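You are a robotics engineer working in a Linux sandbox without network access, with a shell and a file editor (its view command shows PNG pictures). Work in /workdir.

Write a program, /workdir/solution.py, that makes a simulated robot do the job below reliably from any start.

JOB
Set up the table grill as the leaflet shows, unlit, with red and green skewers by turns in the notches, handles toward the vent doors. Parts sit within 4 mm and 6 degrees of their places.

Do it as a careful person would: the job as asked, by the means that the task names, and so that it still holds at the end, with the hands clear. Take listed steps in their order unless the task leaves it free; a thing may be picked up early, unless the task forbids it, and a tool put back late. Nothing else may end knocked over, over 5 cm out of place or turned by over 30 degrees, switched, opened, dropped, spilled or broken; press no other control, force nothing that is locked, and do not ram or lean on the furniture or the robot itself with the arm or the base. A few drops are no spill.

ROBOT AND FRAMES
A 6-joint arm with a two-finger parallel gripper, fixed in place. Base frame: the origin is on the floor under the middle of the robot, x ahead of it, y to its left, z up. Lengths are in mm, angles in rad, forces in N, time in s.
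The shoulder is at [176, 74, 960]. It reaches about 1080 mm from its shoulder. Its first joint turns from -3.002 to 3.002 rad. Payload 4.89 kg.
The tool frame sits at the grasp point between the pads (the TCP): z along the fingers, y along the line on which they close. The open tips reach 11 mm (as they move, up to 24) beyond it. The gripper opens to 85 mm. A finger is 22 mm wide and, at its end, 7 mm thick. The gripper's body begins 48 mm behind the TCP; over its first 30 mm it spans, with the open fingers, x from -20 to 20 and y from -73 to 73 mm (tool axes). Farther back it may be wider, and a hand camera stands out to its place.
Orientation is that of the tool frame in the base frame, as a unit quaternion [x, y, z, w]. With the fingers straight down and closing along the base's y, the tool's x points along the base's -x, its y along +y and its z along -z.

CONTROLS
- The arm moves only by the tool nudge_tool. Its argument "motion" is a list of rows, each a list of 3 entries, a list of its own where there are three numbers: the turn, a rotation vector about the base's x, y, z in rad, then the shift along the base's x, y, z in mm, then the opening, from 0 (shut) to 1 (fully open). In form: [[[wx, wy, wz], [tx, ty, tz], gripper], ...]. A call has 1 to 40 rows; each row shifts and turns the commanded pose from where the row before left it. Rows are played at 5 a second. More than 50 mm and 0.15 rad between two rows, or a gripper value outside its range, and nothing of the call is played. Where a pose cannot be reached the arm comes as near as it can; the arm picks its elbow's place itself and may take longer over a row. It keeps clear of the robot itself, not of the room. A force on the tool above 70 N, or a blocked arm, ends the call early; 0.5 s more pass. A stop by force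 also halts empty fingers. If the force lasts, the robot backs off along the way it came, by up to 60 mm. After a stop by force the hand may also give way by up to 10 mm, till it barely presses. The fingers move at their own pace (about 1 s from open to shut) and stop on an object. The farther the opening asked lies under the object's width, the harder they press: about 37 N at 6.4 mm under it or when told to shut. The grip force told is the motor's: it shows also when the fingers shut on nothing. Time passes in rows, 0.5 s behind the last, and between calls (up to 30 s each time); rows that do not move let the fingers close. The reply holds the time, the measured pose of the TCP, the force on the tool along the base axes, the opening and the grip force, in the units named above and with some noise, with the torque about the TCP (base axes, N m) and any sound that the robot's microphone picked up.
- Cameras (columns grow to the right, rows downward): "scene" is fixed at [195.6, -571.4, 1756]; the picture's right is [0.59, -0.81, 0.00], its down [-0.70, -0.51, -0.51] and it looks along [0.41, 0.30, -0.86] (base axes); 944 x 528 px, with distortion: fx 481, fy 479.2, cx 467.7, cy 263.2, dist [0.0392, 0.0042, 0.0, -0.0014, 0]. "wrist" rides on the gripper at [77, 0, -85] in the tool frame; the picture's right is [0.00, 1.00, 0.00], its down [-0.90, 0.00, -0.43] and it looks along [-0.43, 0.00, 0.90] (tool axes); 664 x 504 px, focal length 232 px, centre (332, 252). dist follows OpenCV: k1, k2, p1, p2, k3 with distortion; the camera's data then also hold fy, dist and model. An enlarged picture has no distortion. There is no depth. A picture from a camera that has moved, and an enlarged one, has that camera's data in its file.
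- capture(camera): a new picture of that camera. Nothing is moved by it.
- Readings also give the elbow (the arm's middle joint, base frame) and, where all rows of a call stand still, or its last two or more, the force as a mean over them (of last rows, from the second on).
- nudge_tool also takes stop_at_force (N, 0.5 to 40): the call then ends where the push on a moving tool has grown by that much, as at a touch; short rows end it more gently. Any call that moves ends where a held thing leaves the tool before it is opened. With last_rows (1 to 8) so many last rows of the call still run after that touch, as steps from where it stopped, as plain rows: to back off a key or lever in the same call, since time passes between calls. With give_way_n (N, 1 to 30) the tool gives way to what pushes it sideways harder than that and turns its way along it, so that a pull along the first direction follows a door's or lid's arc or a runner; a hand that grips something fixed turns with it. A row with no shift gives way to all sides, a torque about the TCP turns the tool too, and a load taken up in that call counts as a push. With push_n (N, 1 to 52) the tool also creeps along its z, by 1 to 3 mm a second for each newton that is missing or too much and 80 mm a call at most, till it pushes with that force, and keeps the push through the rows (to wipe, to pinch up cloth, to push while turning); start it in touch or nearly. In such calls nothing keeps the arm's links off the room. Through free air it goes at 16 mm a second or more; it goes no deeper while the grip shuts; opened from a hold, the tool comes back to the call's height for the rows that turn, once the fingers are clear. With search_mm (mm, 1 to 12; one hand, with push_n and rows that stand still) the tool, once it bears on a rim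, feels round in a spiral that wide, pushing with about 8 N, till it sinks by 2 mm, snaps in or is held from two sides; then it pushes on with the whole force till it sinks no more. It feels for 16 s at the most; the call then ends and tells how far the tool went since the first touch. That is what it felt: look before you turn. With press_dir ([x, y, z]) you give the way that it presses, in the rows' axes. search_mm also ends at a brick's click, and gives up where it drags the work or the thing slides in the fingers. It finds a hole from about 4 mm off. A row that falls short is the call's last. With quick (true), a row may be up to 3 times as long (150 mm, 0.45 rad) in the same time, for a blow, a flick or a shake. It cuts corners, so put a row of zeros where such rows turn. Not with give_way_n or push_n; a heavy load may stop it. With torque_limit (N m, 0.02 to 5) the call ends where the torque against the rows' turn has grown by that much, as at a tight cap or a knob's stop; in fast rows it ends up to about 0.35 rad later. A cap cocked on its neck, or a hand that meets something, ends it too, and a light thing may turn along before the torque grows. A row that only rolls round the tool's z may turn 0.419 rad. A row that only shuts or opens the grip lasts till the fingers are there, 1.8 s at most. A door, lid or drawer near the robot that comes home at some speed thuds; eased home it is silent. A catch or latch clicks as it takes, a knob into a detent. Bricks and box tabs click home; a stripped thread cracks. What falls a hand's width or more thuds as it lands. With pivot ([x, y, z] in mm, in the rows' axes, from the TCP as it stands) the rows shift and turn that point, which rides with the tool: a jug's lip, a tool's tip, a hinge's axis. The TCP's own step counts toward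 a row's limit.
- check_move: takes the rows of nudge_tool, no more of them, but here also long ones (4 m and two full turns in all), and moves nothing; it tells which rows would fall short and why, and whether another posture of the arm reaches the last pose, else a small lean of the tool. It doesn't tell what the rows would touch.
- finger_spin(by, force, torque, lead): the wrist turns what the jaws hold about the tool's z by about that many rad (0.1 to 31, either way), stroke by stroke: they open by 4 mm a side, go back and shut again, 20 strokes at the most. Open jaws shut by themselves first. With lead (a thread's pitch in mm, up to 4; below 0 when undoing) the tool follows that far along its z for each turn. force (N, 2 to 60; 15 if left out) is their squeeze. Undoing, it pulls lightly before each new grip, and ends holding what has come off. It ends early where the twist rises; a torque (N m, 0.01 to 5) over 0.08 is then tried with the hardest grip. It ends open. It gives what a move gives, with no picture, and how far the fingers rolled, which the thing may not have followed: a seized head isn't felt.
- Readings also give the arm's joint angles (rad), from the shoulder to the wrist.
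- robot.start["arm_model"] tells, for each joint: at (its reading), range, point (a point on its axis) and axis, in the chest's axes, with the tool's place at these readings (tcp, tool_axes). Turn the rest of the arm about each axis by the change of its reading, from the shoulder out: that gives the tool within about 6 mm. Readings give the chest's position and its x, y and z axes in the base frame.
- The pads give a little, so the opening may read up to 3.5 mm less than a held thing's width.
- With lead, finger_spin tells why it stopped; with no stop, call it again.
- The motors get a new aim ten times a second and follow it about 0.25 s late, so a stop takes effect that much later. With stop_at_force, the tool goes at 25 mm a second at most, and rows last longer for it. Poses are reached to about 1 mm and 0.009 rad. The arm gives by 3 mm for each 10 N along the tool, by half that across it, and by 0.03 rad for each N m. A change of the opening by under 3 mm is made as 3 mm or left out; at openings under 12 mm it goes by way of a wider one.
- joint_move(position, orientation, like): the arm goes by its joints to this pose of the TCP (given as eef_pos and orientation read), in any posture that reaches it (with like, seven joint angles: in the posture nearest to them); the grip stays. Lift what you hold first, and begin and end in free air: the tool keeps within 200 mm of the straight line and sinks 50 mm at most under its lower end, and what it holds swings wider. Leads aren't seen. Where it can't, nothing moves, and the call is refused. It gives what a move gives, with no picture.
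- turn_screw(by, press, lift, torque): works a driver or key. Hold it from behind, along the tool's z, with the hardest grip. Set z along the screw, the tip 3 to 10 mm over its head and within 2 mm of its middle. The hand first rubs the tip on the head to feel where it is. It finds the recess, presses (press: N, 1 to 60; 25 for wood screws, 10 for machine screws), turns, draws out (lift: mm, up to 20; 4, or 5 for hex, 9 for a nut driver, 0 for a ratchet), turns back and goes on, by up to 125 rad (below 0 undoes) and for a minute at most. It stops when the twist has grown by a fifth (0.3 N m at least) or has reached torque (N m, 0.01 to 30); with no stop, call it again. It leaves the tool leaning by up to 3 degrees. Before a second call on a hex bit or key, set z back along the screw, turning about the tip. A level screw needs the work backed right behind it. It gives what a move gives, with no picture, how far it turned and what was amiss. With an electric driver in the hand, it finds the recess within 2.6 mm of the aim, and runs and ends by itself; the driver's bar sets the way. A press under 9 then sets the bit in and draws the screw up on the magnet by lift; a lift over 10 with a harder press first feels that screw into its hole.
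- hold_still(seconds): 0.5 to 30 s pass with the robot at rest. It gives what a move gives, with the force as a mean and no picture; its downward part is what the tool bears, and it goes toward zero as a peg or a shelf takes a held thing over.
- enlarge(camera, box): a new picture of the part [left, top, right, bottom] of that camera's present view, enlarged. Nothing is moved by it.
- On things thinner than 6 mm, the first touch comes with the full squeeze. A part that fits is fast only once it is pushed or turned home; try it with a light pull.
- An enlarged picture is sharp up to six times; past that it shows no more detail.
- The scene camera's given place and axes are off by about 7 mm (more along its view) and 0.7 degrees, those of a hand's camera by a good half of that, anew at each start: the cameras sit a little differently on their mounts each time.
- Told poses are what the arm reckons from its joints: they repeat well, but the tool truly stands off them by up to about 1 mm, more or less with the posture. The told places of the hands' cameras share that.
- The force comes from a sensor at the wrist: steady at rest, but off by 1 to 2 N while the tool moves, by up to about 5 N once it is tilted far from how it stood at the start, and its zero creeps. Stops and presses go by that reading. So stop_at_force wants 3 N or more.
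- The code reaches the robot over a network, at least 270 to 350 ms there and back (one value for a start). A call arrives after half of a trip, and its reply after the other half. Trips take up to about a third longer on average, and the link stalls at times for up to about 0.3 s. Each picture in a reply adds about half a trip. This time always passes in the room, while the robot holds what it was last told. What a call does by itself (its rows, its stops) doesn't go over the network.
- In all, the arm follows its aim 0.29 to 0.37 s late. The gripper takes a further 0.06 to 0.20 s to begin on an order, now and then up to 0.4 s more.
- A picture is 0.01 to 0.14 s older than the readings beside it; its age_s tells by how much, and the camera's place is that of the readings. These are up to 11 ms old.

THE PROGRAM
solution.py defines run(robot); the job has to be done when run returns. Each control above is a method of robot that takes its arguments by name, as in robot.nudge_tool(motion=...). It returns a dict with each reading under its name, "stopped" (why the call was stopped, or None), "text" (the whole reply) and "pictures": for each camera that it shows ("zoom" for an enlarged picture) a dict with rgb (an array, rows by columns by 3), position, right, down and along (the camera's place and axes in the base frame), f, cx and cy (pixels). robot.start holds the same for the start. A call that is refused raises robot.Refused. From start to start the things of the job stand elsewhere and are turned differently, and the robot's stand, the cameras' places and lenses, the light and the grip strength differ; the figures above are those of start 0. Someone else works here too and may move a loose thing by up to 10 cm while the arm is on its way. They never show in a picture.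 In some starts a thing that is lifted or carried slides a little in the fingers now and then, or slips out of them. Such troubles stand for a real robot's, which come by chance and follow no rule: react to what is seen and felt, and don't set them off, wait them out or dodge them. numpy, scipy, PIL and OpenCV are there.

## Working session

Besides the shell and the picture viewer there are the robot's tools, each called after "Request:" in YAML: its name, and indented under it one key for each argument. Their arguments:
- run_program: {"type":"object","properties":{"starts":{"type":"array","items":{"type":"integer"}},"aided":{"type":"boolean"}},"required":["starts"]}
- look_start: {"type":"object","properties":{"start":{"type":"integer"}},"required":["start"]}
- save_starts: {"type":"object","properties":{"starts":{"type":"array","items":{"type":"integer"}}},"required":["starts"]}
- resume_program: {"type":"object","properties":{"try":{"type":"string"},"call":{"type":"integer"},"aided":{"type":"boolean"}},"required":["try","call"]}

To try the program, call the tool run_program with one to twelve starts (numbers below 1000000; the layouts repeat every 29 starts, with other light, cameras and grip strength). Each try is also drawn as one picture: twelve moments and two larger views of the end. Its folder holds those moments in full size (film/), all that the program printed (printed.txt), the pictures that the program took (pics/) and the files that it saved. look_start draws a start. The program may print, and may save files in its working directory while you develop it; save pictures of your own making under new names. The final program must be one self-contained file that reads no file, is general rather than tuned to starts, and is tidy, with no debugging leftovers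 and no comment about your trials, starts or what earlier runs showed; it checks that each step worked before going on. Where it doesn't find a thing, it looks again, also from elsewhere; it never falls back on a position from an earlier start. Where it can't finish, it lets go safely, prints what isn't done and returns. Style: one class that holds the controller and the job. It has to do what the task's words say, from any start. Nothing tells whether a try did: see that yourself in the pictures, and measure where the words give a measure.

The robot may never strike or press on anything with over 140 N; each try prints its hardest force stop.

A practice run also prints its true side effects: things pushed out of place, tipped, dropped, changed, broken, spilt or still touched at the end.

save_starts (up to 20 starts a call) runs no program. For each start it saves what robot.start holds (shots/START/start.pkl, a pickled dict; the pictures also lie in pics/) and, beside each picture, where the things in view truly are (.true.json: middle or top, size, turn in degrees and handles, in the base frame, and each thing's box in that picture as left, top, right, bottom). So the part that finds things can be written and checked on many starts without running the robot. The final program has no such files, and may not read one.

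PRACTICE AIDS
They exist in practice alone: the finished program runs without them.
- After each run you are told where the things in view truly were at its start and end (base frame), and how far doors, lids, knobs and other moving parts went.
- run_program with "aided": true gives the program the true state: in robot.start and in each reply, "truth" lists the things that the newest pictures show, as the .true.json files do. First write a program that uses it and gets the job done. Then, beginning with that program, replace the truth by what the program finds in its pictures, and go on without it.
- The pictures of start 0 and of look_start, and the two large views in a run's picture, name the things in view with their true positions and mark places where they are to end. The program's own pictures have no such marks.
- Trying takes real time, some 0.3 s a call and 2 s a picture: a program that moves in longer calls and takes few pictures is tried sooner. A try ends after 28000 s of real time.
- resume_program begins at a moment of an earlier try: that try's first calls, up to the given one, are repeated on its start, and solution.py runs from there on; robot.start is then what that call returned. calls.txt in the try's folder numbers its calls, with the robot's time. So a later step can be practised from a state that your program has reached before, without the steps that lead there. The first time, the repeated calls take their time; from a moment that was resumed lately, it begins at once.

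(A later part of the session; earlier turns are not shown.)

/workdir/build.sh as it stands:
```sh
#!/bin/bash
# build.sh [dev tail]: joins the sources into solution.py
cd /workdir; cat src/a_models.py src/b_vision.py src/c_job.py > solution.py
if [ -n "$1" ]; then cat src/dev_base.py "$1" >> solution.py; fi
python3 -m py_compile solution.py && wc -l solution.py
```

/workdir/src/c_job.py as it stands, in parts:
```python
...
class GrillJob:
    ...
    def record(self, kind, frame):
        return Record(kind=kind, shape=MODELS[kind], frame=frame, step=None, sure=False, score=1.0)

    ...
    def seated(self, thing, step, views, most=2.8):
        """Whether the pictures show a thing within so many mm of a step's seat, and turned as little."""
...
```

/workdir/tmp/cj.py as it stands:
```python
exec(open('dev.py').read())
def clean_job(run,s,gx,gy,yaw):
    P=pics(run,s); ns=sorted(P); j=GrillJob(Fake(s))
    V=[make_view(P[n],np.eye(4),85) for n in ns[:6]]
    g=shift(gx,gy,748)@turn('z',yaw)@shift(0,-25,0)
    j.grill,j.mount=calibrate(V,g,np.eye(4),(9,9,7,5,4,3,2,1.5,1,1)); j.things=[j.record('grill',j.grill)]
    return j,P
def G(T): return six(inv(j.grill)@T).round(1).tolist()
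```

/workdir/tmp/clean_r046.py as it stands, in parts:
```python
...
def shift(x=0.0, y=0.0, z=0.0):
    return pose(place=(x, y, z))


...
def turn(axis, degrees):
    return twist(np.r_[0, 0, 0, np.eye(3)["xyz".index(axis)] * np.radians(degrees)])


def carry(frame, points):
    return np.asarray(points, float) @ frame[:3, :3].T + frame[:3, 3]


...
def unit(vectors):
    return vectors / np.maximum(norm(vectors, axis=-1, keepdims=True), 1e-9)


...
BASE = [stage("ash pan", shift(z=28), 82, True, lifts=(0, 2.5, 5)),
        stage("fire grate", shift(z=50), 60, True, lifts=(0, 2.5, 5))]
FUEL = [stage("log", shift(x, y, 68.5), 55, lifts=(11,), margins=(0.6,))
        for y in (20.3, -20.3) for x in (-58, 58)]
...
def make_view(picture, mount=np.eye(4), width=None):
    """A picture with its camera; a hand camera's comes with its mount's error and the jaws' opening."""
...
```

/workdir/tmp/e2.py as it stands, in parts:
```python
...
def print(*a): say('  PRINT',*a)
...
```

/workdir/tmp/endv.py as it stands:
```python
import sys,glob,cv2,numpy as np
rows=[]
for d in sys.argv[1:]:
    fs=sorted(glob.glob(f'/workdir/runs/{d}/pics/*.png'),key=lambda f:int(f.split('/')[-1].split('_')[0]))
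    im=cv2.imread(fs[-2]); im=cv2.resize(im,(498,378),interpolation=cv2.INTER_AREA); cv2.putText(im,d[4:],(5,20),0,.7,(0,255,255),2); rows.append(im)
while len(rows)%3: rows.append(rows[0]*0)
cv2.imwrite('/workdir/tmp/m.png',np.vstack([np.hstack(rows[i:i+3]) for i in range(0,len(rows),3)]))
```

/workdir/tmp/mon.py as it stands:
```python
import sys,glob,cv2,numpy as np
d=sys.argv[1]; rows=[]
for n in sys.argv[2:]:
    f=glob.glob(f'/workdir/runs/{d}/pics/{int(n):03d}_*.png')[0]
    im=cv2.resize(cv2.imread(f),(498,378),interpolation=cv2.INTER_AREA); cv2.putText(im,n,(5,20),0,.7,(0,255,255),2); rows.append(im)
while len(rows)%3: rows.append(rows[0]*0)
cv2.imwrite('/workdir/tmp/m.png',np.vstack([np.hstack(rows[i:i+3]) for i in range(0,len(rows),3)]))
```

Request:
run_program:
  starts: [2003,2117,2241,2368,2456,2590]

```text
start 2003: the program ran to its end; ended at 1193 s after 600 calls; force stops 0; side effects: none; picture: runs/046_start2003/film.png
truly, at the start (base frame, mm): table grill middle [615.0, -374.0, 803.0], turned -135.0 degrees; ash pan middle [935.0, -67.0, 759.0], turned 16.0 degrees; fire grate middle [785.0, -205.0, 759.0], turned -45.0 degrees; glaze pot middle [610.0, -97.0, 774.0], turned -66.0 degrees; charcoal log middle [361.0, -403.0, 761.0], turned -164.0 degrees; charcoal log middle [315.0, -448.0, 761.0], turned -164.0 degrees; charcoal log middle [270.0, -494.0, 761.0], turned -164.0 degrees; charcoal log middle [225.0, -539.0, 761.0], turned -164.0 degrees; vent door middle [796.0, 82.0, 746.0], turned 60.0 degrees; vent door middle [696.0, -38.0, 775.0], turned -135.0 degrees; notched rail middle [479.0, -238.0, 759.0], turned -135.0 degrees; notched rail middle [507.0, -266.0, 759.0], turned -135.0 degrees; tuna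 skewer middle [528.0, -540.0, 758.0], turned -136.0 degrees; leek skewer middle [398.0, -609.0, 758.0], turned -135.0 degrees; tuna skewer middle [466.0, -541.0, 758.0], turned -135.0 degrees; leek skewer middle [364.0, -643.0, 758.0], turned -135.0 degrees
truly, at the end (base frame, mm): table grill middle [615.0, -374.0, 803.0], turned -135.0 degrees; ash pan middle [597.0, -357.0, 787.0], turned 45.0 degrees; fire grate middle [598.0, -357.0, 809.0], turned -135.0 degrees; glaze pot middle [674.0, -433.0, 840.0], turned -79.0 degrees; charcoal log middle [652.0, -331.0, 816.0], turned 138.0 degrees; charcoal log middle [571.0, -412.0, 816.0], turned 138.0 degrees; charcoal log middle [625.0, -302.0, 816.0], turned 138.0 degrees; charcoal log middle [542.0, -383.0, 816.0], turned 138.0 degrees; vent door middle [491.0, -335.0, 800.0], turned -135.0 degrees; vent door middle [576.0, -251.0, 800.0], turned -135.0 degrees; notched rail middle [565.0, -324.0, 859.0], turned -135.0 degrees; notched rail middle [631.0, -389.0, 859.0], turned -135.0 degrees; tuna skewer middle [542.0, -382.0, 864.0], turned -135.0 degrees; leek skewer middle [622.0, -301.0, 864.0], turned -135.0 degrees; tuna skewer middle [649.0, -274.0, 864.0], turned -135.0 degrees; leek skewer middle [568.0, -354.0, 864.0], turned -135.0 degrees
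The grill is set up.

start 2117: the program ran to its end; ended at 1181 s after 624 calls; force stops 0; side effects: none; picture: runs/046_start2117/film.png
truly, at the start (base frame, mm): table grill middle [721.0, -339.0, 803.0], turned -135.0 degrees; ash pan middle [1051.0, -77.0, 759.0], turned 168.0 degrees; fire grate middle [891.0, -170.0, 759.0], turned -45.0 degrees; glaze pot middle [751.0, -55.0, 774.0], turned -132.0 degrees; charcoal log middle [467.0, -368.0, 761.0], turned 177.0 degrees; charcoal log middle [422.0, -413.0, 761.0], turned 177.0 degrees; charcoal log middle [376.0, -458.0, 761.0], turned 177.0 degrees; charcoal log middle [331.0, -503.0, 761.0], turned 177.0 degrees; vent door middle [877.0, 108.0, 747.0], turned -161.0 degrees; vent door middle [857.0, 11.0, 753.0], turned -135.0 degrees; notched rail middle [585.0, -203.0, 759.0], turned -135.0 degrees; notched rail middle [613.0, -231.0, 759.0], turned -135.0 degrees; tuna skewer middle [647.0, -501.0, 758.0], turned -131.0 degrees; leek skewer middle [504.0, -573.0, 758.0], turned -135.0 degrees; tuna skewer middle [572.0, -505.0, 758.0], turned -135.0 degrees; leek skewer middle [470.0, -607.0, 758.0], turned -135.0 degrees
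truly, at the end (base frame, mm): table grill middle [721.0, -339.0, 803.0], turned -135.0 degrees; ash pan middle [704.0, -323.0, 787.0], turned 45.0 degrees; fire grate middle [703.0, -322.0, 809.0], turned -135.0 degrees; glaze pot middle [780.0, -399.0, 840.0], turned -173.0 degrees; charcoal log middle [759.0, -295.0, 816.0], turned 114.0 degrees; charcoal log middle [677.0, -378.0, 816.0], turned 114.0 degrees; charcoal log middle [731.0, -265.0, 816.0], turned 114.0 degrees; charcoal log middle [648.0, -348.0, 816.0], turned 114.0 degrees; vent door middle [682.0, -215.0, 801.0], turned -135.0 degrees; vent door middle [597.0, -300.0, 800.0], turned -135.0 degrees; notched rail middle [671.0, -288.0, 859.0], turned -135.0 degrees; notched rail middle [737.0, -355.0, 859.0], turned -135.0 degrees; tuna skewer middle [648.0, -346.0, 864.0], turned -135.0 degrees; leek skewer middle [729.0, -266.0, 864.0], turned -135.0 degrees; tuna skewer middle [755.0, -238.0, 864.0], turned -135.0 degrees; leek skewer middle [675.0, -319.0, 864.0], turned -135.0 degrees
The grill is set up.

start 2241: the program ran to its end; ended at 1365 s after 720 calls; force stops 0; side effects: none; picture: runs/046_start2241/film.png
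truly, at the start (base frame, mm): table grill middle [410.0, 650.0, 803.0], turned -45.0 degrees; ash pan middle [147.0, 981.0, 759.0], turned 59.0 degrees; fire grate middle [240.0, 820.0, 759.0], turned 45.0 degrees; glaze pot middle [147.0, 642.0, 774.0], turned -54.0 degrees; charcoal log middle [438.0, 396.0, 761.0], turned -94.0 degrees; charcoal log middle [484.0, 351.0, 761.0], turned -94.0 degrees; charcoal log middle [529.0, 305.0, 761.0], turned -94.0 degrees; charcoal log middle [574.0, 260.0, 761.0], turned -94.0 degrees; vent door middle [-39.0, 866.0, 745.0], turned 27.0 degrees; vent door middle [-5.0, 754.0, 751.0], turned 73.0 degrees; notched rail middle [274.0, 514.0, 759.0], turned -45.0 degrees; notched rail middle [302.0, 542.0, 759.0], turned -45.0 degrees; tuna skewer middle [542.0, 535.0, 758.0], turned -45.0 degrees; leek skewer middle [644.0, 433.0, 758.0], turned -45.0 degrees; tuna skewer middle [576.0, 501.0, 758.0], turned -45.0 degrees; leek skewer middle [678.0, 399.0, 758.0], turned -45.0 degrees
truly, at the end (base frame, mm): table grill middle [410.0, 650.0, 803.0], turned -45.0 degrees; ash pan middle [394.0, 634.0, 787.0], turned -45.0 degrees; fire grate middle [393.0, 634.0, 809.0], turned -45.0 degrees; glaze pot middle [469.0, 709.0, 840.0], turned -70.0 degrees; charcoal log middle [420.0, 577.0, 816.0], turned -69.0 degrees; charcoal log middle [337.0, 660.0, 816.0], turned -69.0 degrees; charcoal log middle [365.0, 688.0, 816.0], turned -69.0 degrees; charcoal log middle [448.0, 608.0, 816.0], turned 46.0 degrees; vent door middle [286.0, 612.0, 800.0], turned -45.0 degrees; vent door middle [370.0, 527.0, 800.0], turned -45.0 degrees; notched rail middle [360.0, 600.0, 859.0], turned -45.0 degrees; notched rail middle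 [426.0, 666.0, 859.0], turned -45.0 degrees; tuna skewer middle [418.0, 577.0, 864.0], turned -45.0 degrees; leek skewer middle [337.0, 658.0, 864.0], turned -45.0 degrees; tuna skewer middle [310.0, 685.0, 864.0], turned -45.0 degrees; leek skewer middle [390.0, 604.0, 864.0], turned -45.0 degrees
Setback: the log has moved
Setback: the vent door slipped out of the fingers
The grill is set up.

start 2368: the program ran to its end; ended at 1069 s after 541 calls; force stops 0; side effects: none; picture: runs/046_start2368/film.png
truly, at the start (base frame, mm): table grill middle [695.0, -297.0, 803.0], turned -135.0 degrees; ash pan middle [997.0, -5.0, 759.0], turned -63.0 degrees; fire grate middle [863.0, -126.0, 759.0], turned -45.0 degrees; glaze pot middle [705.0, -10.0, 774.0], turned -74.0 degrees; charcoal log middle [441.0, -327.0, 761.0], turned -155.0 degrees; charcoal log middle [396.0, -373.0, 761.0], turned -155.0 degrees; charcoal log middle [351.0, -419.0, 761.0], turned -155.0 degrees; charcoal log middle [306.0, -464.0, 761.0], turned -155.0 degrees; vent door middle [847.0, 167.0, 750.0], turned 64.0 degrees; vent door middle [773.0, 40.0, 775.0], turned -135.0 degrees; notched rail middle [557.0, -162.0, 759.0], turned -135.0 degrees; notched rail middle [586.0, -190.0, 759.0], turned -135.0 degrees; tuna skewer middle [595.0, -442.0, 758.0], turned 55.0 degrees; leek skewer middle [480.0, -533.0, 758.0], turned -135.0 degrees; tuna skewer middle [547.0, -464.0, 758.0], turned -135.0 degrees; leek skewer middle [446.0, -567.0, 758.0], turned -135.0 degrees
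truly, at the end (base frame, mm): table grill middle [695.0, -297.0, 803.0], turned -135.0 degrees; ash pan middle [677.0, -279.0, 787.0], turned -134.0 degrees; fire grate middle [677.0, -280.0, 809.0], turned -134.0 degrees; glaze pot middle [754.0, -355.0, 840.0], turned -120.0 degrees; charcoal log middle [733.0, -252.0, 816.0], turned 134.0 degrees; charcoal log middle [651.0, -335.0, 816.0], turned 134.0 degrees; charcoal log middle [704.0, -224.0, 816.0], turned 134.0 degrees; charcoal log middle [622.0, -307.0, 816.0], turned 134.0 degrees; vent door middle [571.0, -259.0, 800.0], turned -135.0 degrees; vent door middle [655.0, -173.0, 800.0], turned -135.0 degrees; notched rail middle [644.0, -247.0, 859.0], turned -135.0 degrees; notched rail middle [710.0, -312.0, 859.0], turned -135.0 degrees; tuna skewer middle [728.0, -196.0, 864.0], turned -135.0 degrees; leek skewer middle [701.0, -223.0, 864.0], turned -135.0 degrees; tuna skewer middle [675.0, -250.0, 864.0], turned -135.0 degrees; leek skewer middle [648.0, -278.0, 864.0], turned -135.0 degrees
The grill is set up.

start 2456: the program ran to its end; ended at 1090 s after 577 calls; force stops 0; side effects: none; picture: runs/046_start2456/film.png
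truly, at the start (base frame, mm): table grill middle [587.0, -345.0, 803.0], turned -135.0 degrees; ash pan middle [937.0, -66.0, 759.0], turned 144.0 degrees; fire grate middle [820.0, -210.0, 759.0], turned -54.0 degrees; glaze pot middle [579.0, -91.0, 774.0], turned 22.0 degrees; charcoal log middle [333.0, -373.0, 761.0], turned 156.0 degrees; charcoal log middle [288.0, -418.0, 761.0], turned 156.0 degrees; charcoal log middle [242.0, -463.0, 761.0], turned 156.0 degrees; charcoal log middle [197.0, -509.0, 761.0], turned 156.0 degrees; vent door middle [733.0, 54.0, 775.0], turned -135.0 degrees; vent door middle [669.0, -9.0, 775.0], turned -135.0 degrees; notched rail middle [374.0, -230.0, 751.0], turned 45.0 degrees; notched rail middle [480.0, -237.0, 759.0], turned -135.0 degrees; tuna skewer middle [472.0, -477.0, 758.0], turned -135.0 degrees; leek skewer middle [370.0, -579.0, 758.0], turned -135.0 degrees; tuna skewer middle [438.0, -511.0, 758.0], turned -135.0 degrees; leek skewer middle [336.0, -613.0, 758.0], turned -135.0 degrees
truly, at the end (base frame, mm): table grill middle [587.0, -345.0, 803.0], turned -135.0 degrees; ash pan middle [570.0, -328.0, 787.0], turned 45.0 degrees; fire grate middle [571.0, -328.0, 809.0], turned -135.0 degrees; glaze pot middle [646.0, -404.0, 840.0], turned 6.0 degrees; charcoal log middle [627.0, -301.0, 816.0], turned 147.0 degrees; charcoal log middle [543.0, -384.0, 816.0], turned 147.0 degrees; charcoal log middle [598.0, -272.0, 816.0], turned 147.0 degrees; charcoal log middle [514.0, -354.0, 816.0], turned 147.0 degrees; vent door middle [464.0, -305.0, 801.0], turned -135.0 degrees; vent door middle [549.0, -221.0, 800.0], turned -135.0 degrees; notched rail middle [537.0, -294.0, 859.0], turned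 45.0 degrees; notched rail middle [603.0, -360.0, 859.0], turned -135.0 degrees; tuna skewer middle [515.0, -353.0, 864.0], turned -135.0 degrees; leek skewer middle [595.0, -272.0, 864.0], turned -135.0 degrees; tuna skewer middle [622.0, -245.0, 864.0], turned -135.0 degrees; leek skewer middle [541.0, -325.0, 864.0], turned -135.0 degrees
The grill is set up.

start 2590: the program ran to its end; ended at 1376 s after 680 calls; force stops 0; side effects: none; picture: runs/046_start2590/film.png
truly, at the start (base frame, mm): table grill middle [721.0, -410.0, 803.0], turned -135.0 degrees; ash pan middle [1024.0, -92.0, 759.0], turned -1.0 degrees; fire grate middle [891.0, -240.0, 759.0], turned -45.0 degrees; glaze pot middle [781.0, -132.0, 774.0], turned -30.0 degrees; charcoal log middle [467.0, -438.0, 761.0], turned -151.0 degrees; charcoal log middle [421.0, -484.0, 761.0], turned -151.0 degrees; charcoal log middle [376.0, -529.0, 761.0], turned -151.0 degrees; charcoal log middle [331.0, -574.0, 761.0], turned -151.0 degrees; vent door middle [902.0, 48.0, 750.0], turned -93.0 degrees; vent door middle [811.0, -38.0, 753.0], turned -14.0 degrees; notched rail middle [585.0, -274.0, 759.0], turned -135.0 degrees; notched rail middle [613.0, -302.0, 759.0], turned -135.0 degrees; tuna skewer middle [606.0, -542.0, 758.0], turned -135.0 degrees; leek skewer middle [504.0, -644.0, 758.0], turned -135.0 degrees; tuna skewer middle [572.0, -576.0, 758.0], turned -135.0 degrees; leek skewer middle [470.0, -678.0, 758.0], turned -135.0 degrees
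truly, at the end (base frame, mm): table grill middle [721.0, -410.0, 803.0], turned -135.0 degrees; ash pan middle [704.0, -393.0, 787.0], turned -135.0 degrees; fire grate middle [704.0, -393.0, 809.0], turned -135.0 degrees; glaze pot middle [780.0, -469.0, 840.0], turned -9.0 degrees; charcoal log middle [760.0, -365.0, 816.0], turned 138.0 degrees; charcoal log middle [676.0, -449.0, 816.0], turned 138.0 degrees; charcoal log middle [730.0, -337.0, 816.0], turned 138.0 degrees; charcoal log middle [648.0, -420.0, 816.0], turned 138.0 degrees; vent door middle [682.0, -286.0, 800.0], turned -135.0 degrees; vent door middle [597.0, -371.0, 800.0], turned -135.0 degrees; notched rail middle [671.0, -360.0, 859.0], turned -135.0 degrees; notched rail middle [737.0, -425.0, 859.0], turned -135.0 degrees; tuna skewer middle [648.0, -418.0, 864.0], turned -135.0 degrees; leek skewer middle [729.0, -337.0, 864.0], turned -135.0 degrees; tuna skewer middle [755.0, -309.0, 864.0], turned -135.0 degrees; leek skewer middle [674.0, -390.0, 864.0], turned -135.0 degrees
Setback: found no way to take the vent door
Setback: found no way to take the vent door
The grill is set up.
```

```bash
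cd /workdir; python3 tmp/chk.py <<'EOF'
2003|615 -374 -135|pan 597 -357 787 45;grate 598 -357 809 -135;pot 674 -433 840;log 652 -331 816 571 -412 816 625 -302 816 542 -383 816;door 491 -335 800 -135 576 -251 800 -135;rail 565 -324 859 -135 631 -389 859 -135;red 542 -382 864 -135 649 -274 864 -135;green 622 -301 864 -135 568 -354 864 -135
2117|721 -339 -135|pan 704 -323 787 45;grate 703 -322 809 -135;pot 780 -399 840;log 759 -295 816 677 -378 816 731 -265 816 648 -348 816;door 682 -215 801 -135 597 -300 800 -135;rail 671 -288 859 -135 737 -355 859 -135;red 648 -346 864 -135 755 -238 864 -135;green 729 -266 864 -135 675 -319 864 -135
2241|410 650 -45|pan 394 634 787 -45;grate 393 634 809 -45;pot 469 709 840;log 420 577 816 337 660 816 365 688 816 448 608 816;door 286 612 800 -45 370 527 800 -45;rail 360 600 859 -45 426 666 859 -45;red 418 577 864 -45 310 685 864 -45;green 337 658 864 -45 390 604 864 -45
2368|695 -297 -135|pan 677 -279 787 -134;grate 677 -280 809 -134;pot 754 -355 840;log 733 -252 816 651 -335 816 704 -224 816 622 -307 816;door 571 -259 800 -135 655 -173 800 -135;rail 644 -247 859 -135 710 -312 859 -135;red 728 -196 864 -135 675 -250 864 -135;green 701 -223 864 -135 648 -278 864 -135
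2456|587 -345 -135|pan 570 -328 787 45;grate 571 -328 809 -135;pot 646 -404 840;log 627 -301 816 543 -384 816 598 -272 816 514 -354 816;door 464 -305 801 -135 549 -221 800 -135;rail 537 -294 859 45 603 -360 859 -135;red 515 -353 864 -135 622 -245 864 -135;green 595 -272 864 -135 541 -325 864 -135
2590|721 -410 -135|pan 704 -393 787 -135;grate 704 -393 809 -135;pot 780 -469 840;log 760 -365 816 676 -449 816 730 -337 816 648 -420 816;door 682 -286 800 -135 597 -371 800 -135;rail 671 -360 859 -135 737 -425 859 -135;red 648 -418 864 -135 755 -309 864 -135;green 729 -337 864 -135 674 -390 864 -135
EOF
python3 tmp/endv.py 046_start2003 046_start2117 046_start2241 046_start2368 046_start2456 046_start2590; grep -n "agreement\|def fits\|def photo" tmp/mock.py
```

```text
2003 n 15 max mm 1.7 max deg 0 []
2117 n 15 max mm 1.9 max deg 0 []
2241 n 15 max mm 2.6 max deg 0 [('log', np.float64(2.6), 0)]
2368 n 15 max mm 1.8 max deg 1 []
2456 n 15 max mm 2.6 max deg 0 [('log', np.float64(2.6), 0)]
2590 n 15 max mm 1.7 max deg 0 []
30:agreement=lambda *a: .8
```

View /workdir/tmp/m.png

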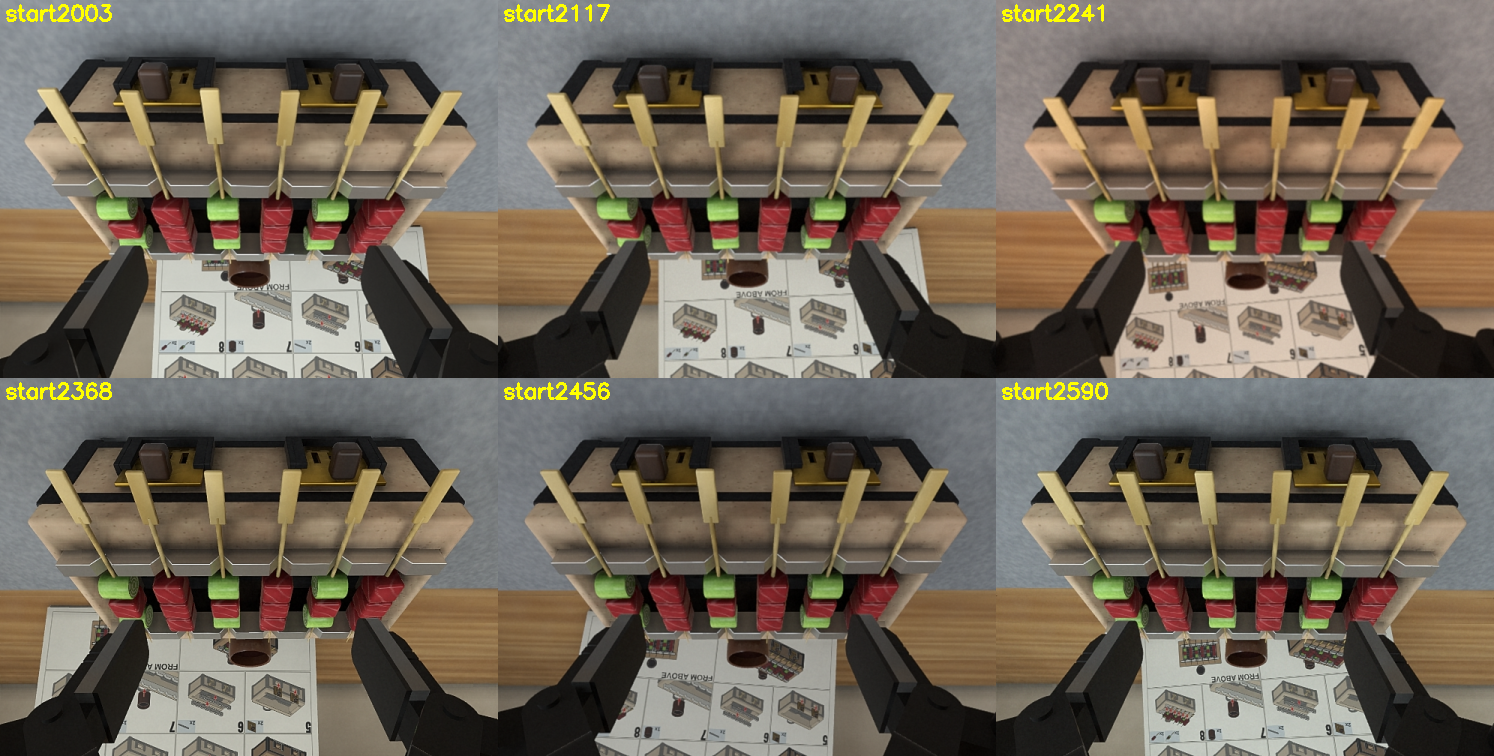

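```bash
cd /workdir; sed -i 's/^agreement=lambda \*a: .8/agreement=lambda *a: .8; rivalry=lambda *a: -9/' tmp/mock.py; ./build.sh tmp/e2.py; OMP_NUM_THREADS=1 timeout 550 python3 tmp/mock.py 16 0 | tail -3; ./build.sh; cmp solution.py tmp/clean_r046.py && echo same; python3 - <<'EOF'
import glob,json,os,subprocess
fs=sorted(glob.glob('runs/046_start2241/pics/*.png')); ns=[int(os.path.basename(f)[:3]) for f in fs]
print([n for n in ns if 150<n<360])
EOF
python3 -c "print([(n,n%29) for n in (2707,2822,2946,3055,3172,3290)])"
```

```text
1838 solution.py
0 done 17 sim 842 cpu 35
1720 solution.py
same
[153, 156, 159, 164, 172, 173, 188, 191, 195, 210, 213, 217, 221, 229, 230, 243, 247, 251, 258, 268, 271, 275, 279, 285, 286, 299, 302, 307, 315, 316, 328, 331, 334, 337, 341, 344, 347, 351, 355]
[(2707, 10), (2822, 9), (2946, 17), (3055, 10), (3172, 11), (3290, 13)]
```

Request:
run_program:
  starts: [2707,2822,2946,3055,3172,3290]

```text
start 2707: the program ran to its end; ended at 1116 s after 593 calls; force stops 0; side effects: none; picture: runs/047_start2707/film.png
truly, at the start (base frame, mm): table grill middle [544.0, -304.0, 803.0], turned -135.0 degrees; ash pan middle [854.0, -65.0, 759.0], turned 151.0 degrees; fire grate middle [714.0, -134.0, 759.0], turned -45.0 degrees; glaze pot middle [573.0, -42.0, 774.0], turned -135.0 degrees; charcoal log middle [290.0, -332.0, 761.0], turned 175.0 degrees; charcoal log middle [245.0, -378.0, 761.0], turned 175.0 degrees; charcoal log middle [199.0, -423.0, 761.0], turned 175.0 degrees; charcoal log middle [154.0, -468.0, 761.0], turned 175.0 degrees; vent door middle [748.0, 110.0, 753.0], turned 157.0 degrees; vent door middle [626.0, 32.0, 775.0], turned -135.0 degrees; notched rail middle [408.0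, -168.0, 759.0], turned -135.0 degrees; notched rail middle [436.0, -196.0, 759.0], turned -135.0 degrees; tuna skewer middle [429.0, -436.0, 758.0], turned -135.0 degrees; leek skewer middle [327.0, -538.0, 758.0], turned -135.0 degrees; tuna skewer middle [395.0, -470.0, 758.0], turned -135.0 degrees; leek skewer middle [293.0, -572.0, 758.0], turned -135.0 degrees
truly, at the end (base frame, mm): table grill middle [544.0, -304.0, 803.0], turned -135.0 degrees; ash pan middle [527.0, -286.0, 787.0], turned 45.0 degrees; fire grate middle [527.0, -287.0, 809.0], turned -135.0 degrees; glaze pot middle [603.0, -362.0, 840.0], turned -158.0 degrees; charcoal log middle [583.0, -259.0, 816.0], turned 132.0 degrees; charcoal log middle [501.0, -342.0, 816.0], turned 132.0 degrees; charcoal log middle [554.0, -230.0, 816.0], turned 132.0 degrees; charcoal log middle [471.0, -313.0, 816.0], turned 132.0 degrees; vent door middle [420.0, -265.0, 800.0], turned -135.0 degrees; vent door middle [505.0, -180.0, 801.0], turned -135.0 degrees; notched rail middle [494.0, -254.0, 859.0], turned -135.0 degrees; notched rail middle [559.0, -319.0, 859.0], turned -135.0 degrees; tuna skewer middle [472.0, -311.0, 864.0], turned -135.0 degrees; leek skewer middle [552.0, -230.0, 864.0], turned -135.0 degrees; tuna skewer middle [579.0, -204.0, 864.0], turned -135.0 degrees; leek skewer middle [498.0, -285.0, 864.0], turned -135.0 degrees
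The grill is set up.

start 2822: the program ran to its end; ended at 1381 s after 707 calls; force stops 0; side effects: none; picture: runs/047_start2822/film.png
truly, at the start (base frame, mm): table grill middle [721.0, -410.0, 803.0], turned -135.0 degrees; ash pan middle [1024.0, -92.0, 759.0], turned -1.0 degrees; fire grate middle [891.0, -240.0, 759.0], turned -45.0 degrees; glaze pot middle [781.0, -131.0, 774.0], turned -30.0 degrees; charcoal log middle [467.0, -438.0, 761.0], turned -151.0 degrees; charcoal log middle [422.0, -484.0, 761.0], turned -151.0 degrees; charcoal log middle [376.0, -529.0, 761.0], turned -151.0 degrees; charcoal log middle [331.0, -574.0, 761.0], turned -151.0 degrees; vent door middle [901.0, 48.0, 750.0], turned -93.0 degrees; vent door middle [811.0, -38.0, 753.0], turned -14.0 degrees; notched rail middle [585.0, -274.0, 759.0], turned -135.0 degrees; notched rail middle [613.0, -302.0, 759.0], turned -135.0 degrees; tuna skewer middle [606.0, -542.0, 758.0], turned -135.0 degrees; leek skewer middle [504.0, -644.0, 758.0], turned -135.0 degrees; tuna skewer middle [572.0, -576.0, 758.0], turned -135.0 degrees; leek skewer middle [470.0, -678.0, 758.0], turned -135.0 degrees
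truly, at the end (base frame, mm): table grill middle [721.0, -410.0, 803.0], turned -135.0 degrees; ash pan middle [703.0, -390.0, 787.0], turned -135.0 degrees; fire grate middle [703.0, -392.0, 809.0], turned -135.0 degrees; glaze pot middle [780.0, -469.0, 840.0], turned -11.0 degrees; charcoal log middle [759.0, -368.0, 816.0], turned 122.0 degrees; charcoal log middle [679.0, -447.0, 816.0], turned 122.0 degrees; charcoal log middle [730.0, -339.0, 816.0], turned 122.0 degrees; charcoal log middle [651.0, -418.0, 816.0], turned 122.0 degrees; vent door middle [682.0, -286.0, 800.0], turned -135.0 degrees; vent door middle [597.0, -371.0, 801.0], turned -135.0 degrees; notched rail middle [671.0, -360.0, 859.0], turned -135.0 degrees; notched rail middle [736.0, -426.0, 859.0], turned -135.0 degrees; tuna skewer middle [649.0, -418.0, 864.0], turned -136.0 degrees; leek skewer middle [728.0, -337.0, 864.0], turned -136.0 degrees; tuna skewer middle [755.0, -309.0, 864.0], turned -136.0 degrees; leek skewer middle [675.0, -390.0, 864.0], turned -136.0 degrees
Setback: found no way to take the vent door
Setback: found no way to take the vent door
The grill is set up.

start 2946: the program ran to its end; ended at 1363 s after 686 calls; force stops 0; side effects: none; picture: runs/047_start2946/film.png
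truly, at the start (base frame, mm): table grill middle [675.0, -398.0, 803.0], turned -138.0 degrees; ash pan middle [1010.0, -219.0, 759.0], turned 133.0 degrees; fire grate middle [854.0, -238.0, 759.0], turned -48.0 degrees; glaze pot middle [704.0, -162.0, 774.0], turned 117.0 degrees; charcoal log middle [420.0, -413.0, 761.0], turned 166.0 degrees; charcoal log middle [372.0, -455.0, 761.0], turned 166.0 degrees; charcoal log middle [324.0, -498.0, 761.0], turned 166.0 degrees; charcoal log middle [277.0, -541.0, 761.0], turned 166.0 degrees; vent door middle [797.0, 9.0, 750.0], turned -3.0 degrees; vent door middle [750.0, -70.0, 755.0], turned 112.0 degrees; notched rail middle [547.0, -254.0, 759.0], turned -138.0 degrees; notched rail middle [573.0, -284.0, 759.0], turned -138.0 degrees; tuna skewer middle [553.0, -524.0, 758.0], turned -138.0 degrees; leek skewer middle [482.0, -659.0, 758.0], turned -129.0 degrees; tuna skewer middle [517.0, -556.0, 758.0], turned -138.0 degrees; leek skewer middle [410.0, -652.0, 758.0], turned -138.0 degrees
truly, at the end (base frame, mm): table grill middle [675.0, -398.0, 803.0], turned -138.0 degrees; ash pan middle [659.0, -379.0, 787.0], turned 42.0 degrees; fire grate middle [659.0, -379.0, 809.0], turned -138.0 degrees; glaze pot middle [730.0, -460.0, 840.0], turned 99.0 degrees; charcoal log middle [718.0, -354.0, 816.0], turned 136.0 degrees; charcoal log middle [629.0, -434.0, 816.0], turned 136.0 degrees; charcoal log middle [689.0, -326.0, 816.0], turned 136.0 degrees; charcoal log middle [602.0, -403.0, 816.0], turned 136.0 degrees; vent door middle [643.0, -272.0, 800.0], turned -138.0 degrees; vent door middle [554.0, -352.0, 801.0], turned -138.0 degrees; notched rail middle [628.0, -344.0, 859.0], turned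 -138.0 degrees; notched rail middle [689.0, -414.0, 859.0], turned -138.0 degrees; tuna skewer middle [602.0, -401.0, 864.0], turned -139.0 degrees; leek skewer middle [687.0, -325.0, 864.0], turned -139.0 degrees; tuna skewer middle [715.0, -299.0, 864.0], turned -139.0 degrees; leek skewer middle [631.0, -376.0, 864.0], turned -139.0 degrees
Setback: the green skewer slipped out of the fingers
The grill is set up.

start 3055: the program ran to its end; ended at 1198 s after 645 calls; force stops 0; side effects: none; picture: runs/047_start3055/film.png
truly, at the start (base frame, mm): table grill middle [544.0, -304.0, 803.0], turned -135.0 degrees; ash pan middle [854.0, -65.0, 759.0], turned 151.0 degrees; fire grate middle [714.0, -134.0, 759.0], turned -45.0 degrees; glaze pot middle [573.0, -42.0, 774.0], turned -135.0 degrees; charcoal log middle [290.0, -332.0, 761.0], turned 175.0 degrees; charcoal log middle [245.0, -378.0, 761.0], turned 175.0 degrees; charcoal log middle [199.0, -423.0, 761.0], turned 175.0 degrees; charcoal log middle [154.0, -468.0, 761.0], turned 175.0 degrees; vent door middle [748.0, 110.0, 753.0], turned 157.0 degrees; vent door middle [626.0, 32.0, 775.0], turned -135.0 degrees; notched rail middle [408.0, -168.0, 759.0], turned -135.0 degrees; notched rail middle [436.0, -196.0, 759.0], turned -135.0 degrees; tuna skewer middle [429.0, -436.0, 758.0], turned -135.0 degrees; leek skewer middle [327.0, -538.0, 758.0], turned -135.0 degrees; tuna skewer middle [395.0, -470.0, 758.0], turned -135.0 degrees; leek skewer middle [293.0, -572.0, 758.0], turned -135.0 degrees
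truly, at the end (base frame, mm): table grill middle [544.0, -304.0, 803.0], turned -135.0 degrees; ash pan middle [527.0, -286.0, 787.0], turned 45.0 degrees; fire grate middle [527.0, -286.0, 809.0], turned -135.0 degrees; glaze pot middle [604.0, -363.0, 840.0], turned -158.0 degrees; charcoal log middle [582.0, -259.0, 816.0], turned 130.0 degrees; charcoal log middle [501.0, -342.0, 816.0], turned 130.0 degrees; charcoal log middle [555.0, -231.0, 816.0], turned 130.0 degrees; charcoal log middle [472.0, -313.0, 816.0], turned 130.0 degrees; vent door middle [421.0, -264.0, 800.0], turned -135.0 degrees; vent door middle [505.0, -180.0, 801.0], turned -135.0 degrees; notched rail middle [494.0, -254.0, 859.0], turned -135.0 degrees; notched rail middle [560.0, -319.0, 859.0], turned -135.0 degrees; tuna skewer middle [471.0, -311.0, 864.0], turned -135.0 degrees; leek skewer middle [552.0, -230.0, 864.0], turned -135.0 degrees; tuna skewer middle [579.0, -203.0, 864.0], turned -135.0 degrees; leek skewer middle [498.0, -284.0, 864.0], turned -135.0 degrees
Setback: the green skewer slipped out of the fingers
Setback: the green skewer slipped out of the fingers
The grill is set up.

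start 3172: the program ran to its end; ended at 1233 s after 637 calls; force stops 0; side effects: none; picture: runs/047_start3172/film.png
truly, at the start (base frame, mm): table grill middle [623.0, -436.0, 803.0], turned -135.0 degrees; ash pan middle [921.0, -138.0, 759.0], turned 127.0 degrees; fire grate middle [792.0, -266.0, 759.0], turned -45.0 degrees; glaze pot middle [645.0, -193.0, 774.0], turned 153.0 degrees; charcoal log middle [368.0, -465.0, 761.0], turned -165.0 degrees; charcoal log middle [323.0, -511.0, 761.0], turned -165.0 degrees; charcoal log middle [278.0, -556.0, 761.0], turned -165.0 degrees; charcoal log middle [233.0, -602.0, 761.0], turned -165.0 degrees; vent door middle [750.0, -5.0, 747.0], turned -102.0 degrees; vent door middle [749.0, -86.0, 761.0], turned -34.0 degrees; notched rail middle [485.0, -281.0, 759.0], turned 39.0 degrees; notched rail middle [514.0, -329.0, 759.0], turned -135.0 degrees; tuna skewer middle [508.0, -569.0, 758.0], turned -135.0 degrees; leek skewer middle [406.0, -671.0, 758.0], turned -135.0 degrees; tuna skewer middle [474.0, -603.0, 758.0], turned -135.0 degrees; leek skewer middle [372.0, -705.0, 758.0], turned -135.0 degrees
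truly, at the end (base frame, mm): table grill middle [623.0, -436.0, 803.0], turned -135.0 degrees; ash pan middle [606.0, -419.0, 787.0], turned 45.0 degrees; fire grate middle [605.0, -419.0, 809.0], turned -135.0 degrees; glaze pot middle [683.0, -495.0, 840.0], turned 133.0 degrees; charcoal log middle [661.0, -392.0, 816.0], turned 134.0 degrees; charcoal log middle [578.0, -475.0, 816.0], turned 134.0 degrees; charcoal log middle [632.0, -363.0, 816.0], turned 134.0 degrees; charcoal log middle [550.0, -446.0, 816.0], turned 134.0 degrees; vent door middle [583.0, -313.0, 800.0], turned -135.0 degrees; vent door middle [499.0, -397.0, 801.0], turned -135.0 degrees; notched rail middle [573.0, -386.0, 859.0], turned -135.0 degrees; notched rail middle [638.0, -451.0, 859.0], turned -135.0 degrees; tuna skewer middle [550.0, -444.0, 864.0], turned -135.0 degrees; leek skewer middle [629.0, -362.0, 864.0], turned -135.0 degrees; tuna skewer middle [657.0, -336.0, 864.0], turned -135.0 degrees; leek skewer middle [576.0, -416.0, 864.0], turned -135.0 degrees
Setback: found no way to take the red skewer
Setback: found no way to take the red skewer
The grill is set up.

start 3290: the program ran to its end; ended at 1184 s after 596 calls; force stops 0; side effects: none; picture: runs/047_start3290/film.png
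truly, at the start (base frame, mm): table grill middle [706.0, 224.0, 803.0], turned -89.0 degrees; ash pan middle [780.0, 587.0, 759.0], turned -177.0 degrees; fire grate middle [702.0, 464.0, 759.0], turned 1.0 degrees; glaze pot middle [498.0, 424.0, 774.0], turned 147.0 degrees; charcoal log middle [550.0, 21.0, 761.0], turned -143.0 degrees; charcoal log middle [551.0, -43.0, 761.0], turned -143.0 degrees; charcoal log middle [552.0, -107.0, 761.0], turned -143.0 degrees; charcoal log middle [553.0, -171.0, 761.0], turned -143.0 degrees; vent door middle [519.0, 606.0, 775.0], turned -89.0 degrees; vent door middle [496.0, 523.0, 747.0], turned -89.0 degrees; notched rail middle [513.0, 220.0, 759.0], turned -89.0 degrees; notched rail middle [553.0, 221.0, 759.0], turned -89.0 degrees; tuna skewer middle [721.0, 49.0, 758.0], turned -89.0 degrees; leek skewer middle [724.0, -95.0, 758.0], turned -89.0 degrees; tuna skewer middle [722.0, 1.0, 758.0], turned -89.0 degrees; leek skewer middle [724.0, -143.0, 758.0], turned -89.0 degrees
truly, at the end (base frame, mm): table grill middle [706.0, 224.0, 803.0], turned -89.0 degrees; ash pan middle [681.0, 225.0, 787.0], turned -89.0 degrees; fire grate middle [682.0, 223.0, 809.0], turned -89.0 degrees; glaze pot middle [789.0, 226.0, 840.0], turned 123.0 degrees; charcoal log middle [701.0, 281.0, 816.0], turned 158.0 degrees; charcoal log middle [702.0, 165.0, 816.0], turned 158.0 degrees; charcoal log middle [661.0, 281.0, 816.0], turned 158.0 degrees; charcoal log middle [662.0, 165.0, 816.0], turned 158.0 degrees; vent door middle [590.0, 281.0, 800.0], turned -89.0 degrees; vent door middle [592.0, 161.0, 800.0], turned -89.0 degrees; notched rail middle [635.0, 222.0, 859.0], turned -89.0 degrees; notched rail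 middle [727.0, 224.0, 859.0], turned -89.0 degrees; tuna skewer middle [660.0, 166.0, 864.0], turned -89.0 degrees; leek skewer middle [657.0, 280.0, 864.0], turned -89.0 degrees; tuna skewer middle [657.0, 318.0, 864.0], turned -89.0 degrees; leek skewer middle [659.0, 204.0, 864.0], turned -89.0 degrees
The grill is set up.
```

```bash
cd /workdir; cat > tmp/in47.txt <<'EOF'
2707|544 -304 -135|pan 527 -286 787 45;grate 527 -287 809 -135;pot 603 -362 840;log 583 -259 816 501 -342 816 554 -230 816 471 -313 816;door 420 -265 800 -135 505 -180 801 -135;rail 494 -254 859 -135 559 -319 859 -135;red 472 -311 864 -135 579 -204 864 -135;green 552 -230 864 -135 498 -285 864 -135
2822|721 -410 -135|pan 703 -390 787 -135;grate 703 -392 809 -135;pot 780 -469 840;log 759 -368 816 679 -447 816 730 -339 816 651 -418 816;door 682 -286 800 -135 597 -371 801 -135;rail 671 -360 859 -135 736 -426 859 -135;red 649 -418 864 -136 755 -309 864 -136;green 728 -337 864 -136 675 -390 864 -136
2946|675 -398 -138|pan 659 -379 787 42;grate 659 -379 809 -138;pot 730 -460 840;log 718 -354 816 629 -434 816 689 -326 816 602 -403 816;door 643 -272 800 -138 554 -352 801 -138;rail 628 -344 859 -138 689 -414 859 -138;red 602 -401 864 -139 715 -299 864 -139;green 687 -325 864 -139 631 -376 864 -139
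3055|544 -304 -135|pan 527 -286 787 45;grate 527 -286 809 -135;pot 604 -363 840;log 582 -259 816 501 -342 816 555 -231 816 472 -313 816;door 421 -264 800 -135 505 -180 801 -135;rail 494 -254 859 -135 560 -319 859 -135;red 471 -311 864 -135 579 -203 864 -135;green 552 -230 864 -135 498 -284 864 -135
3172|623 -436 -135|pan 606 -419 787 45;grate 605 -419 809 -135;pot 683 -495 840;log 661 -392 816 578 -475 816 632 -363 816 550 -446 816;door 583 -313 800 -135 499 -397 801 -135;rail 573 -386 859 -135 638 -451 859 -135;red 550 -444 864 -135 657 -336 864 -135;green 629 -362 864 -135 576 -416 864 -135
3290|706 224 -89|pan 681 225 787 -89;grate 682 223 809 -89;pot 789 226 840;log 701 281 816 702 165 816 661 281 816 662 165 816;door 590 281 800 -89 592 161 800 -89;rail 635 222 859 -89 727 224 859 -89;red 660 166 864 -89 657 318 864 -89;green 657 280 864 -89 659 204 864 -89
EOF
python3 tmp/chk.py < tmp/in47.txt; python3 tmp/mon.py 046_start2241 331 334 337; cp tmp/m.png tmp/m1.png; python3 tmp/endv.py 047_start2707 047_start2822 047_start2946 047_start3055 047_start3172 047_start3290; python3 -c "
import cv2,numpy as np
cv2.imwrite('tmp/m.png',np.vstack([cv2.imread('tmp/m.png'),cv2.imread('tmp/m1.png')]))"
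```

```text
2707 n 15 max mm 1.7 max deg 0 []
2822 n 15 max mm 3.1 max deg 1 [('log', np.float64(2.6), 0), ('log', np.float64(2.6), 0), ('log', np.float64(3.1), 0)]
2946 n 15 max mm 3.6 max deg 1 [('log', np.float64(3.6), 0)]
3055 n 15 max mm 1.9 max deg 0 []
3172 n 15 max mm 1.9 max deg 0 []
3290 n 15 max mm 1.7 max deg 0 []
```

View /workdir/tmp/m.png

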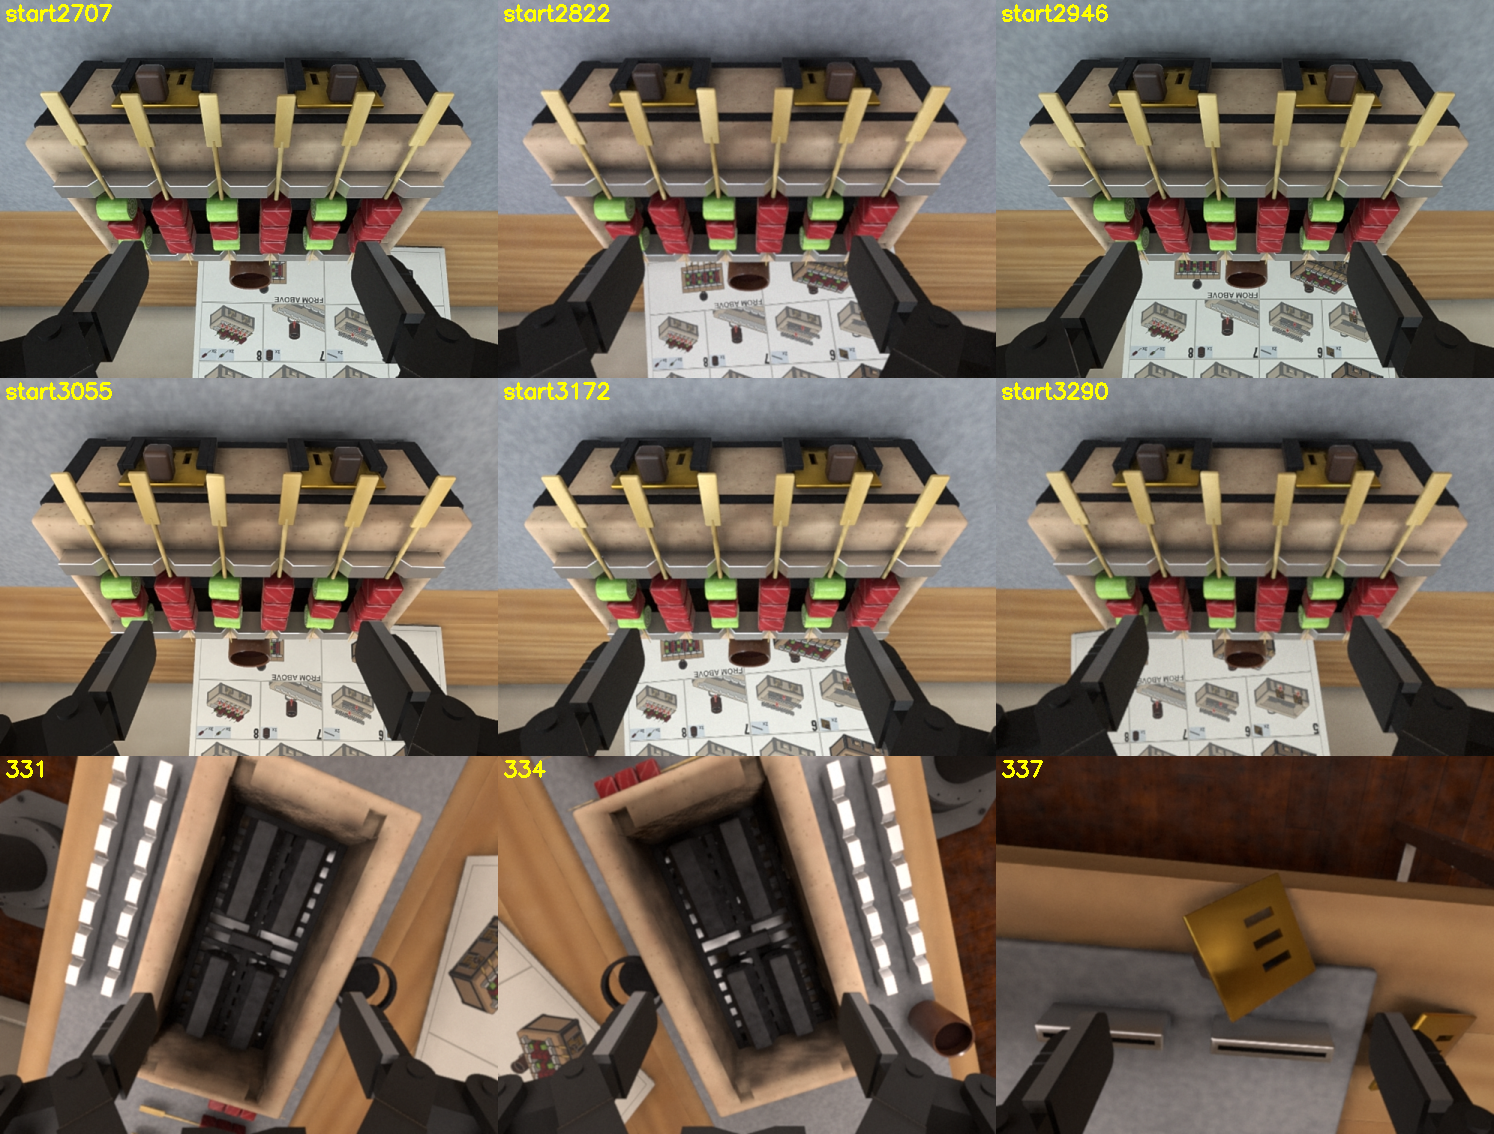

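```bash
cd /workdir/tmp; cat > in46.txt <<'EOF'
2003|615 -374 -135|log 652 -331 816 571 -412 816 625 -302 816 542 -383 816
2117|721 -339 -135|log 759 -295 816 677 -378 816 731 -265 816 648 -348 816
2241|410 650 -45|log 420 577 816 337 660 816 365 688 816 448 608 816
2368|695 -297 -135|log 733 -252 816 651 -335 816 704 -224 816 622 -307 816
2456|587 -345 -135|log 627 -301 816 543 -384 816 598 -272 816 514 -354 816
2590|721 -410 -135|log 760 -365 816 676 -449 816 730 -337 816 648 -420 816
EOF
cat > t67.py <<'EOF'
exec(open('cj.py').read())
import itertools
for run,f in ((46,'in46.txt'),(47,'in47.txt')):
  for l in open(f):
    s,g,ps=l.strip().split('|'); s=int(s); gx,gy,yaw=map(float,g.split())
    L=np.array([p.split()[1:] for p in ps.split(';') if p.startswith('log')][0],float).reshape(4,3)
    j,P=clean_job(run,s,gx,gy,yaw); ns=sorted(P)
    T=shift(gx,gy,748)@turn('z',yaw)@shift(0,-25,0); tg=carry(j.grill,(0,0,80))
    def aimed(n):
        p=P[n]; d=tg-np.array(p['position']); return min(abs(norm(d)-230*k) for k in (1,.85,1.2))<4 and unit(d)@np.array(p['along'])>.97
    pair=[(a,b) for a,b in zip(ns,ns[1:]) if aimed(a) and aimed(b)][0]
    V=[make_view(P[n],j.mount,85) for n in pair]
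    for st in BASE+FUEL:
        t=j.record(st.kind,j.grill@st.seat); t.step=st; j.things.append(t)
    out=[]
    for t in j.things[3:]:
        st=t.step; ok=j.seated(t,st,V,3.3); seen=carry(inv(j.grill),t.frame[:3,3])[:2]; want=np.array([st.seat[0,3],np.sign(st.seat[1,3])*20])
        tr=min(carry(inv(T),L)[:,:2],key=lambda p:norm(p-want)); sg=np.sign(want)
        out.append(f"{((tr-want)*sg).round(1)}~{((seen-want)*sg).round(1)}")
    print(s,pair,' '.join(out),'cal',(carry(inv(T),j.grill[:3,3])).round(1),flush=True)
EOF
OMP_NUM_THREADS=1 timeout 560 python3 t67.py
```

```text
2003 (240, 244) [-1.4  0.8]~[-2.1 -0.1] [-0.   0.8]~[-0.8  0.6] [-0.  -1.2]~[-0.  -0.3] [-0.   0.3]~[-0.4  0.9] cal [-0.5  1.7  1.5]
2117 (259, 262) [-0.   0.8]~[0.1 0.5] [0.7 1.5]~[-0.4  0.1] [1.4 0.3]~[0.6 0.3] [-0.   0.3]~[-0.3  0.5] cal [-1.   1.   1.3]
2241 (331, 334) [0.7 0.1]~[-0.5 -0.5] [-1.4  2.2]~[-1.6  1.3] [ 0.7 -0.5]~[-0.8 -0. ] [ 0.7 -0.5]~[ 0.9 -0. ] cal [-1.3  1.2  0.7]
2368 (227, 230) [0.7 0.1]~[-1.2  0.2] [-0.   0.8]~[-0.9  0.4] [-0.   0.3]~[-1.6  0.1] [ 0.7 -0.5]~[-0.8 -0.4] cal [1.1 1.2 1.8]
2456 (242, 245) [1.4 2.2]~[-0.8  0.7] [0.7 1.5]~[0.9 0.6] [ 1.4 -1.2]~[-1.3 -0.5] [-0.   0.3]~[0.3 0.5] cal [-2.3  0.9  1.1]
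2590 (254, 257) [1.4 0.8]~[-0.9  0.2] [1.4 0.8]~[1.3 0.4] [-0.   0.3]~[-1.7  0.6] [ 0.7 -0.5]~[ 0.2 -0.5] cal [1.  0.4 1.2]
2707 (228, 231) [1.4 0.8]~[0.9 0.3] [-0.7  1.5]~[-0.8  0.5] [1.4 0.3]~[0.6 0.5] [-0.   0.3]~[-0.9  0.8] cal [ 0.5 -0.2  0.6]
2822 (257, 260) [-1.4  2.2]~[-2.5  1.8] [-2.1  1.5]~[-2.4  1.2] [-1.4 -1.2]~[-2.7 -1. ] [-2.8 -1.2]~[-3.1 -0.7] cal [-0.8  1.2  0.9]
2946 (287, 290) [3.4 1.1]~[3.3 0.5] [0.3 1. ]~[0.7 0.7] [ 0.6 -0.9]~[ 0.6 -0.2] [-0.4  0.1]~[-0.2  0.9] cal [-0.5  1.6  1.3]
3055 (230, 233) [0.7 0.1]~[-1.5 -0.9] [-0.7  1.5]~[-0.7  0.6] [ 1.4 -1.2]~[ 1.1 -0.6] [-0.7 -0.5]~[-1.   0.1] cal [-0.7  1.5  0.8]
3172 (236, 240) [-0.   0.8]~[-1.   0.4] [1.4 0.8]~[ 1.2 -0.1] [-0.   0.3]~[0.6 0.2] [ 0.7 -0.5]~[ 0.5 -0.1] cal [-0.   1.6  0.8]
3290 (233, 237) [-0.9  1. ]~[-1.7  0.3] [ 0.9 -0. ]~[-1.  -0.5] [-0.2 -1. ]~[-1.6 -0.4] [0.2 0. ]~[-0.1  0.6] cal [-0.  -0.3  1.1]
```

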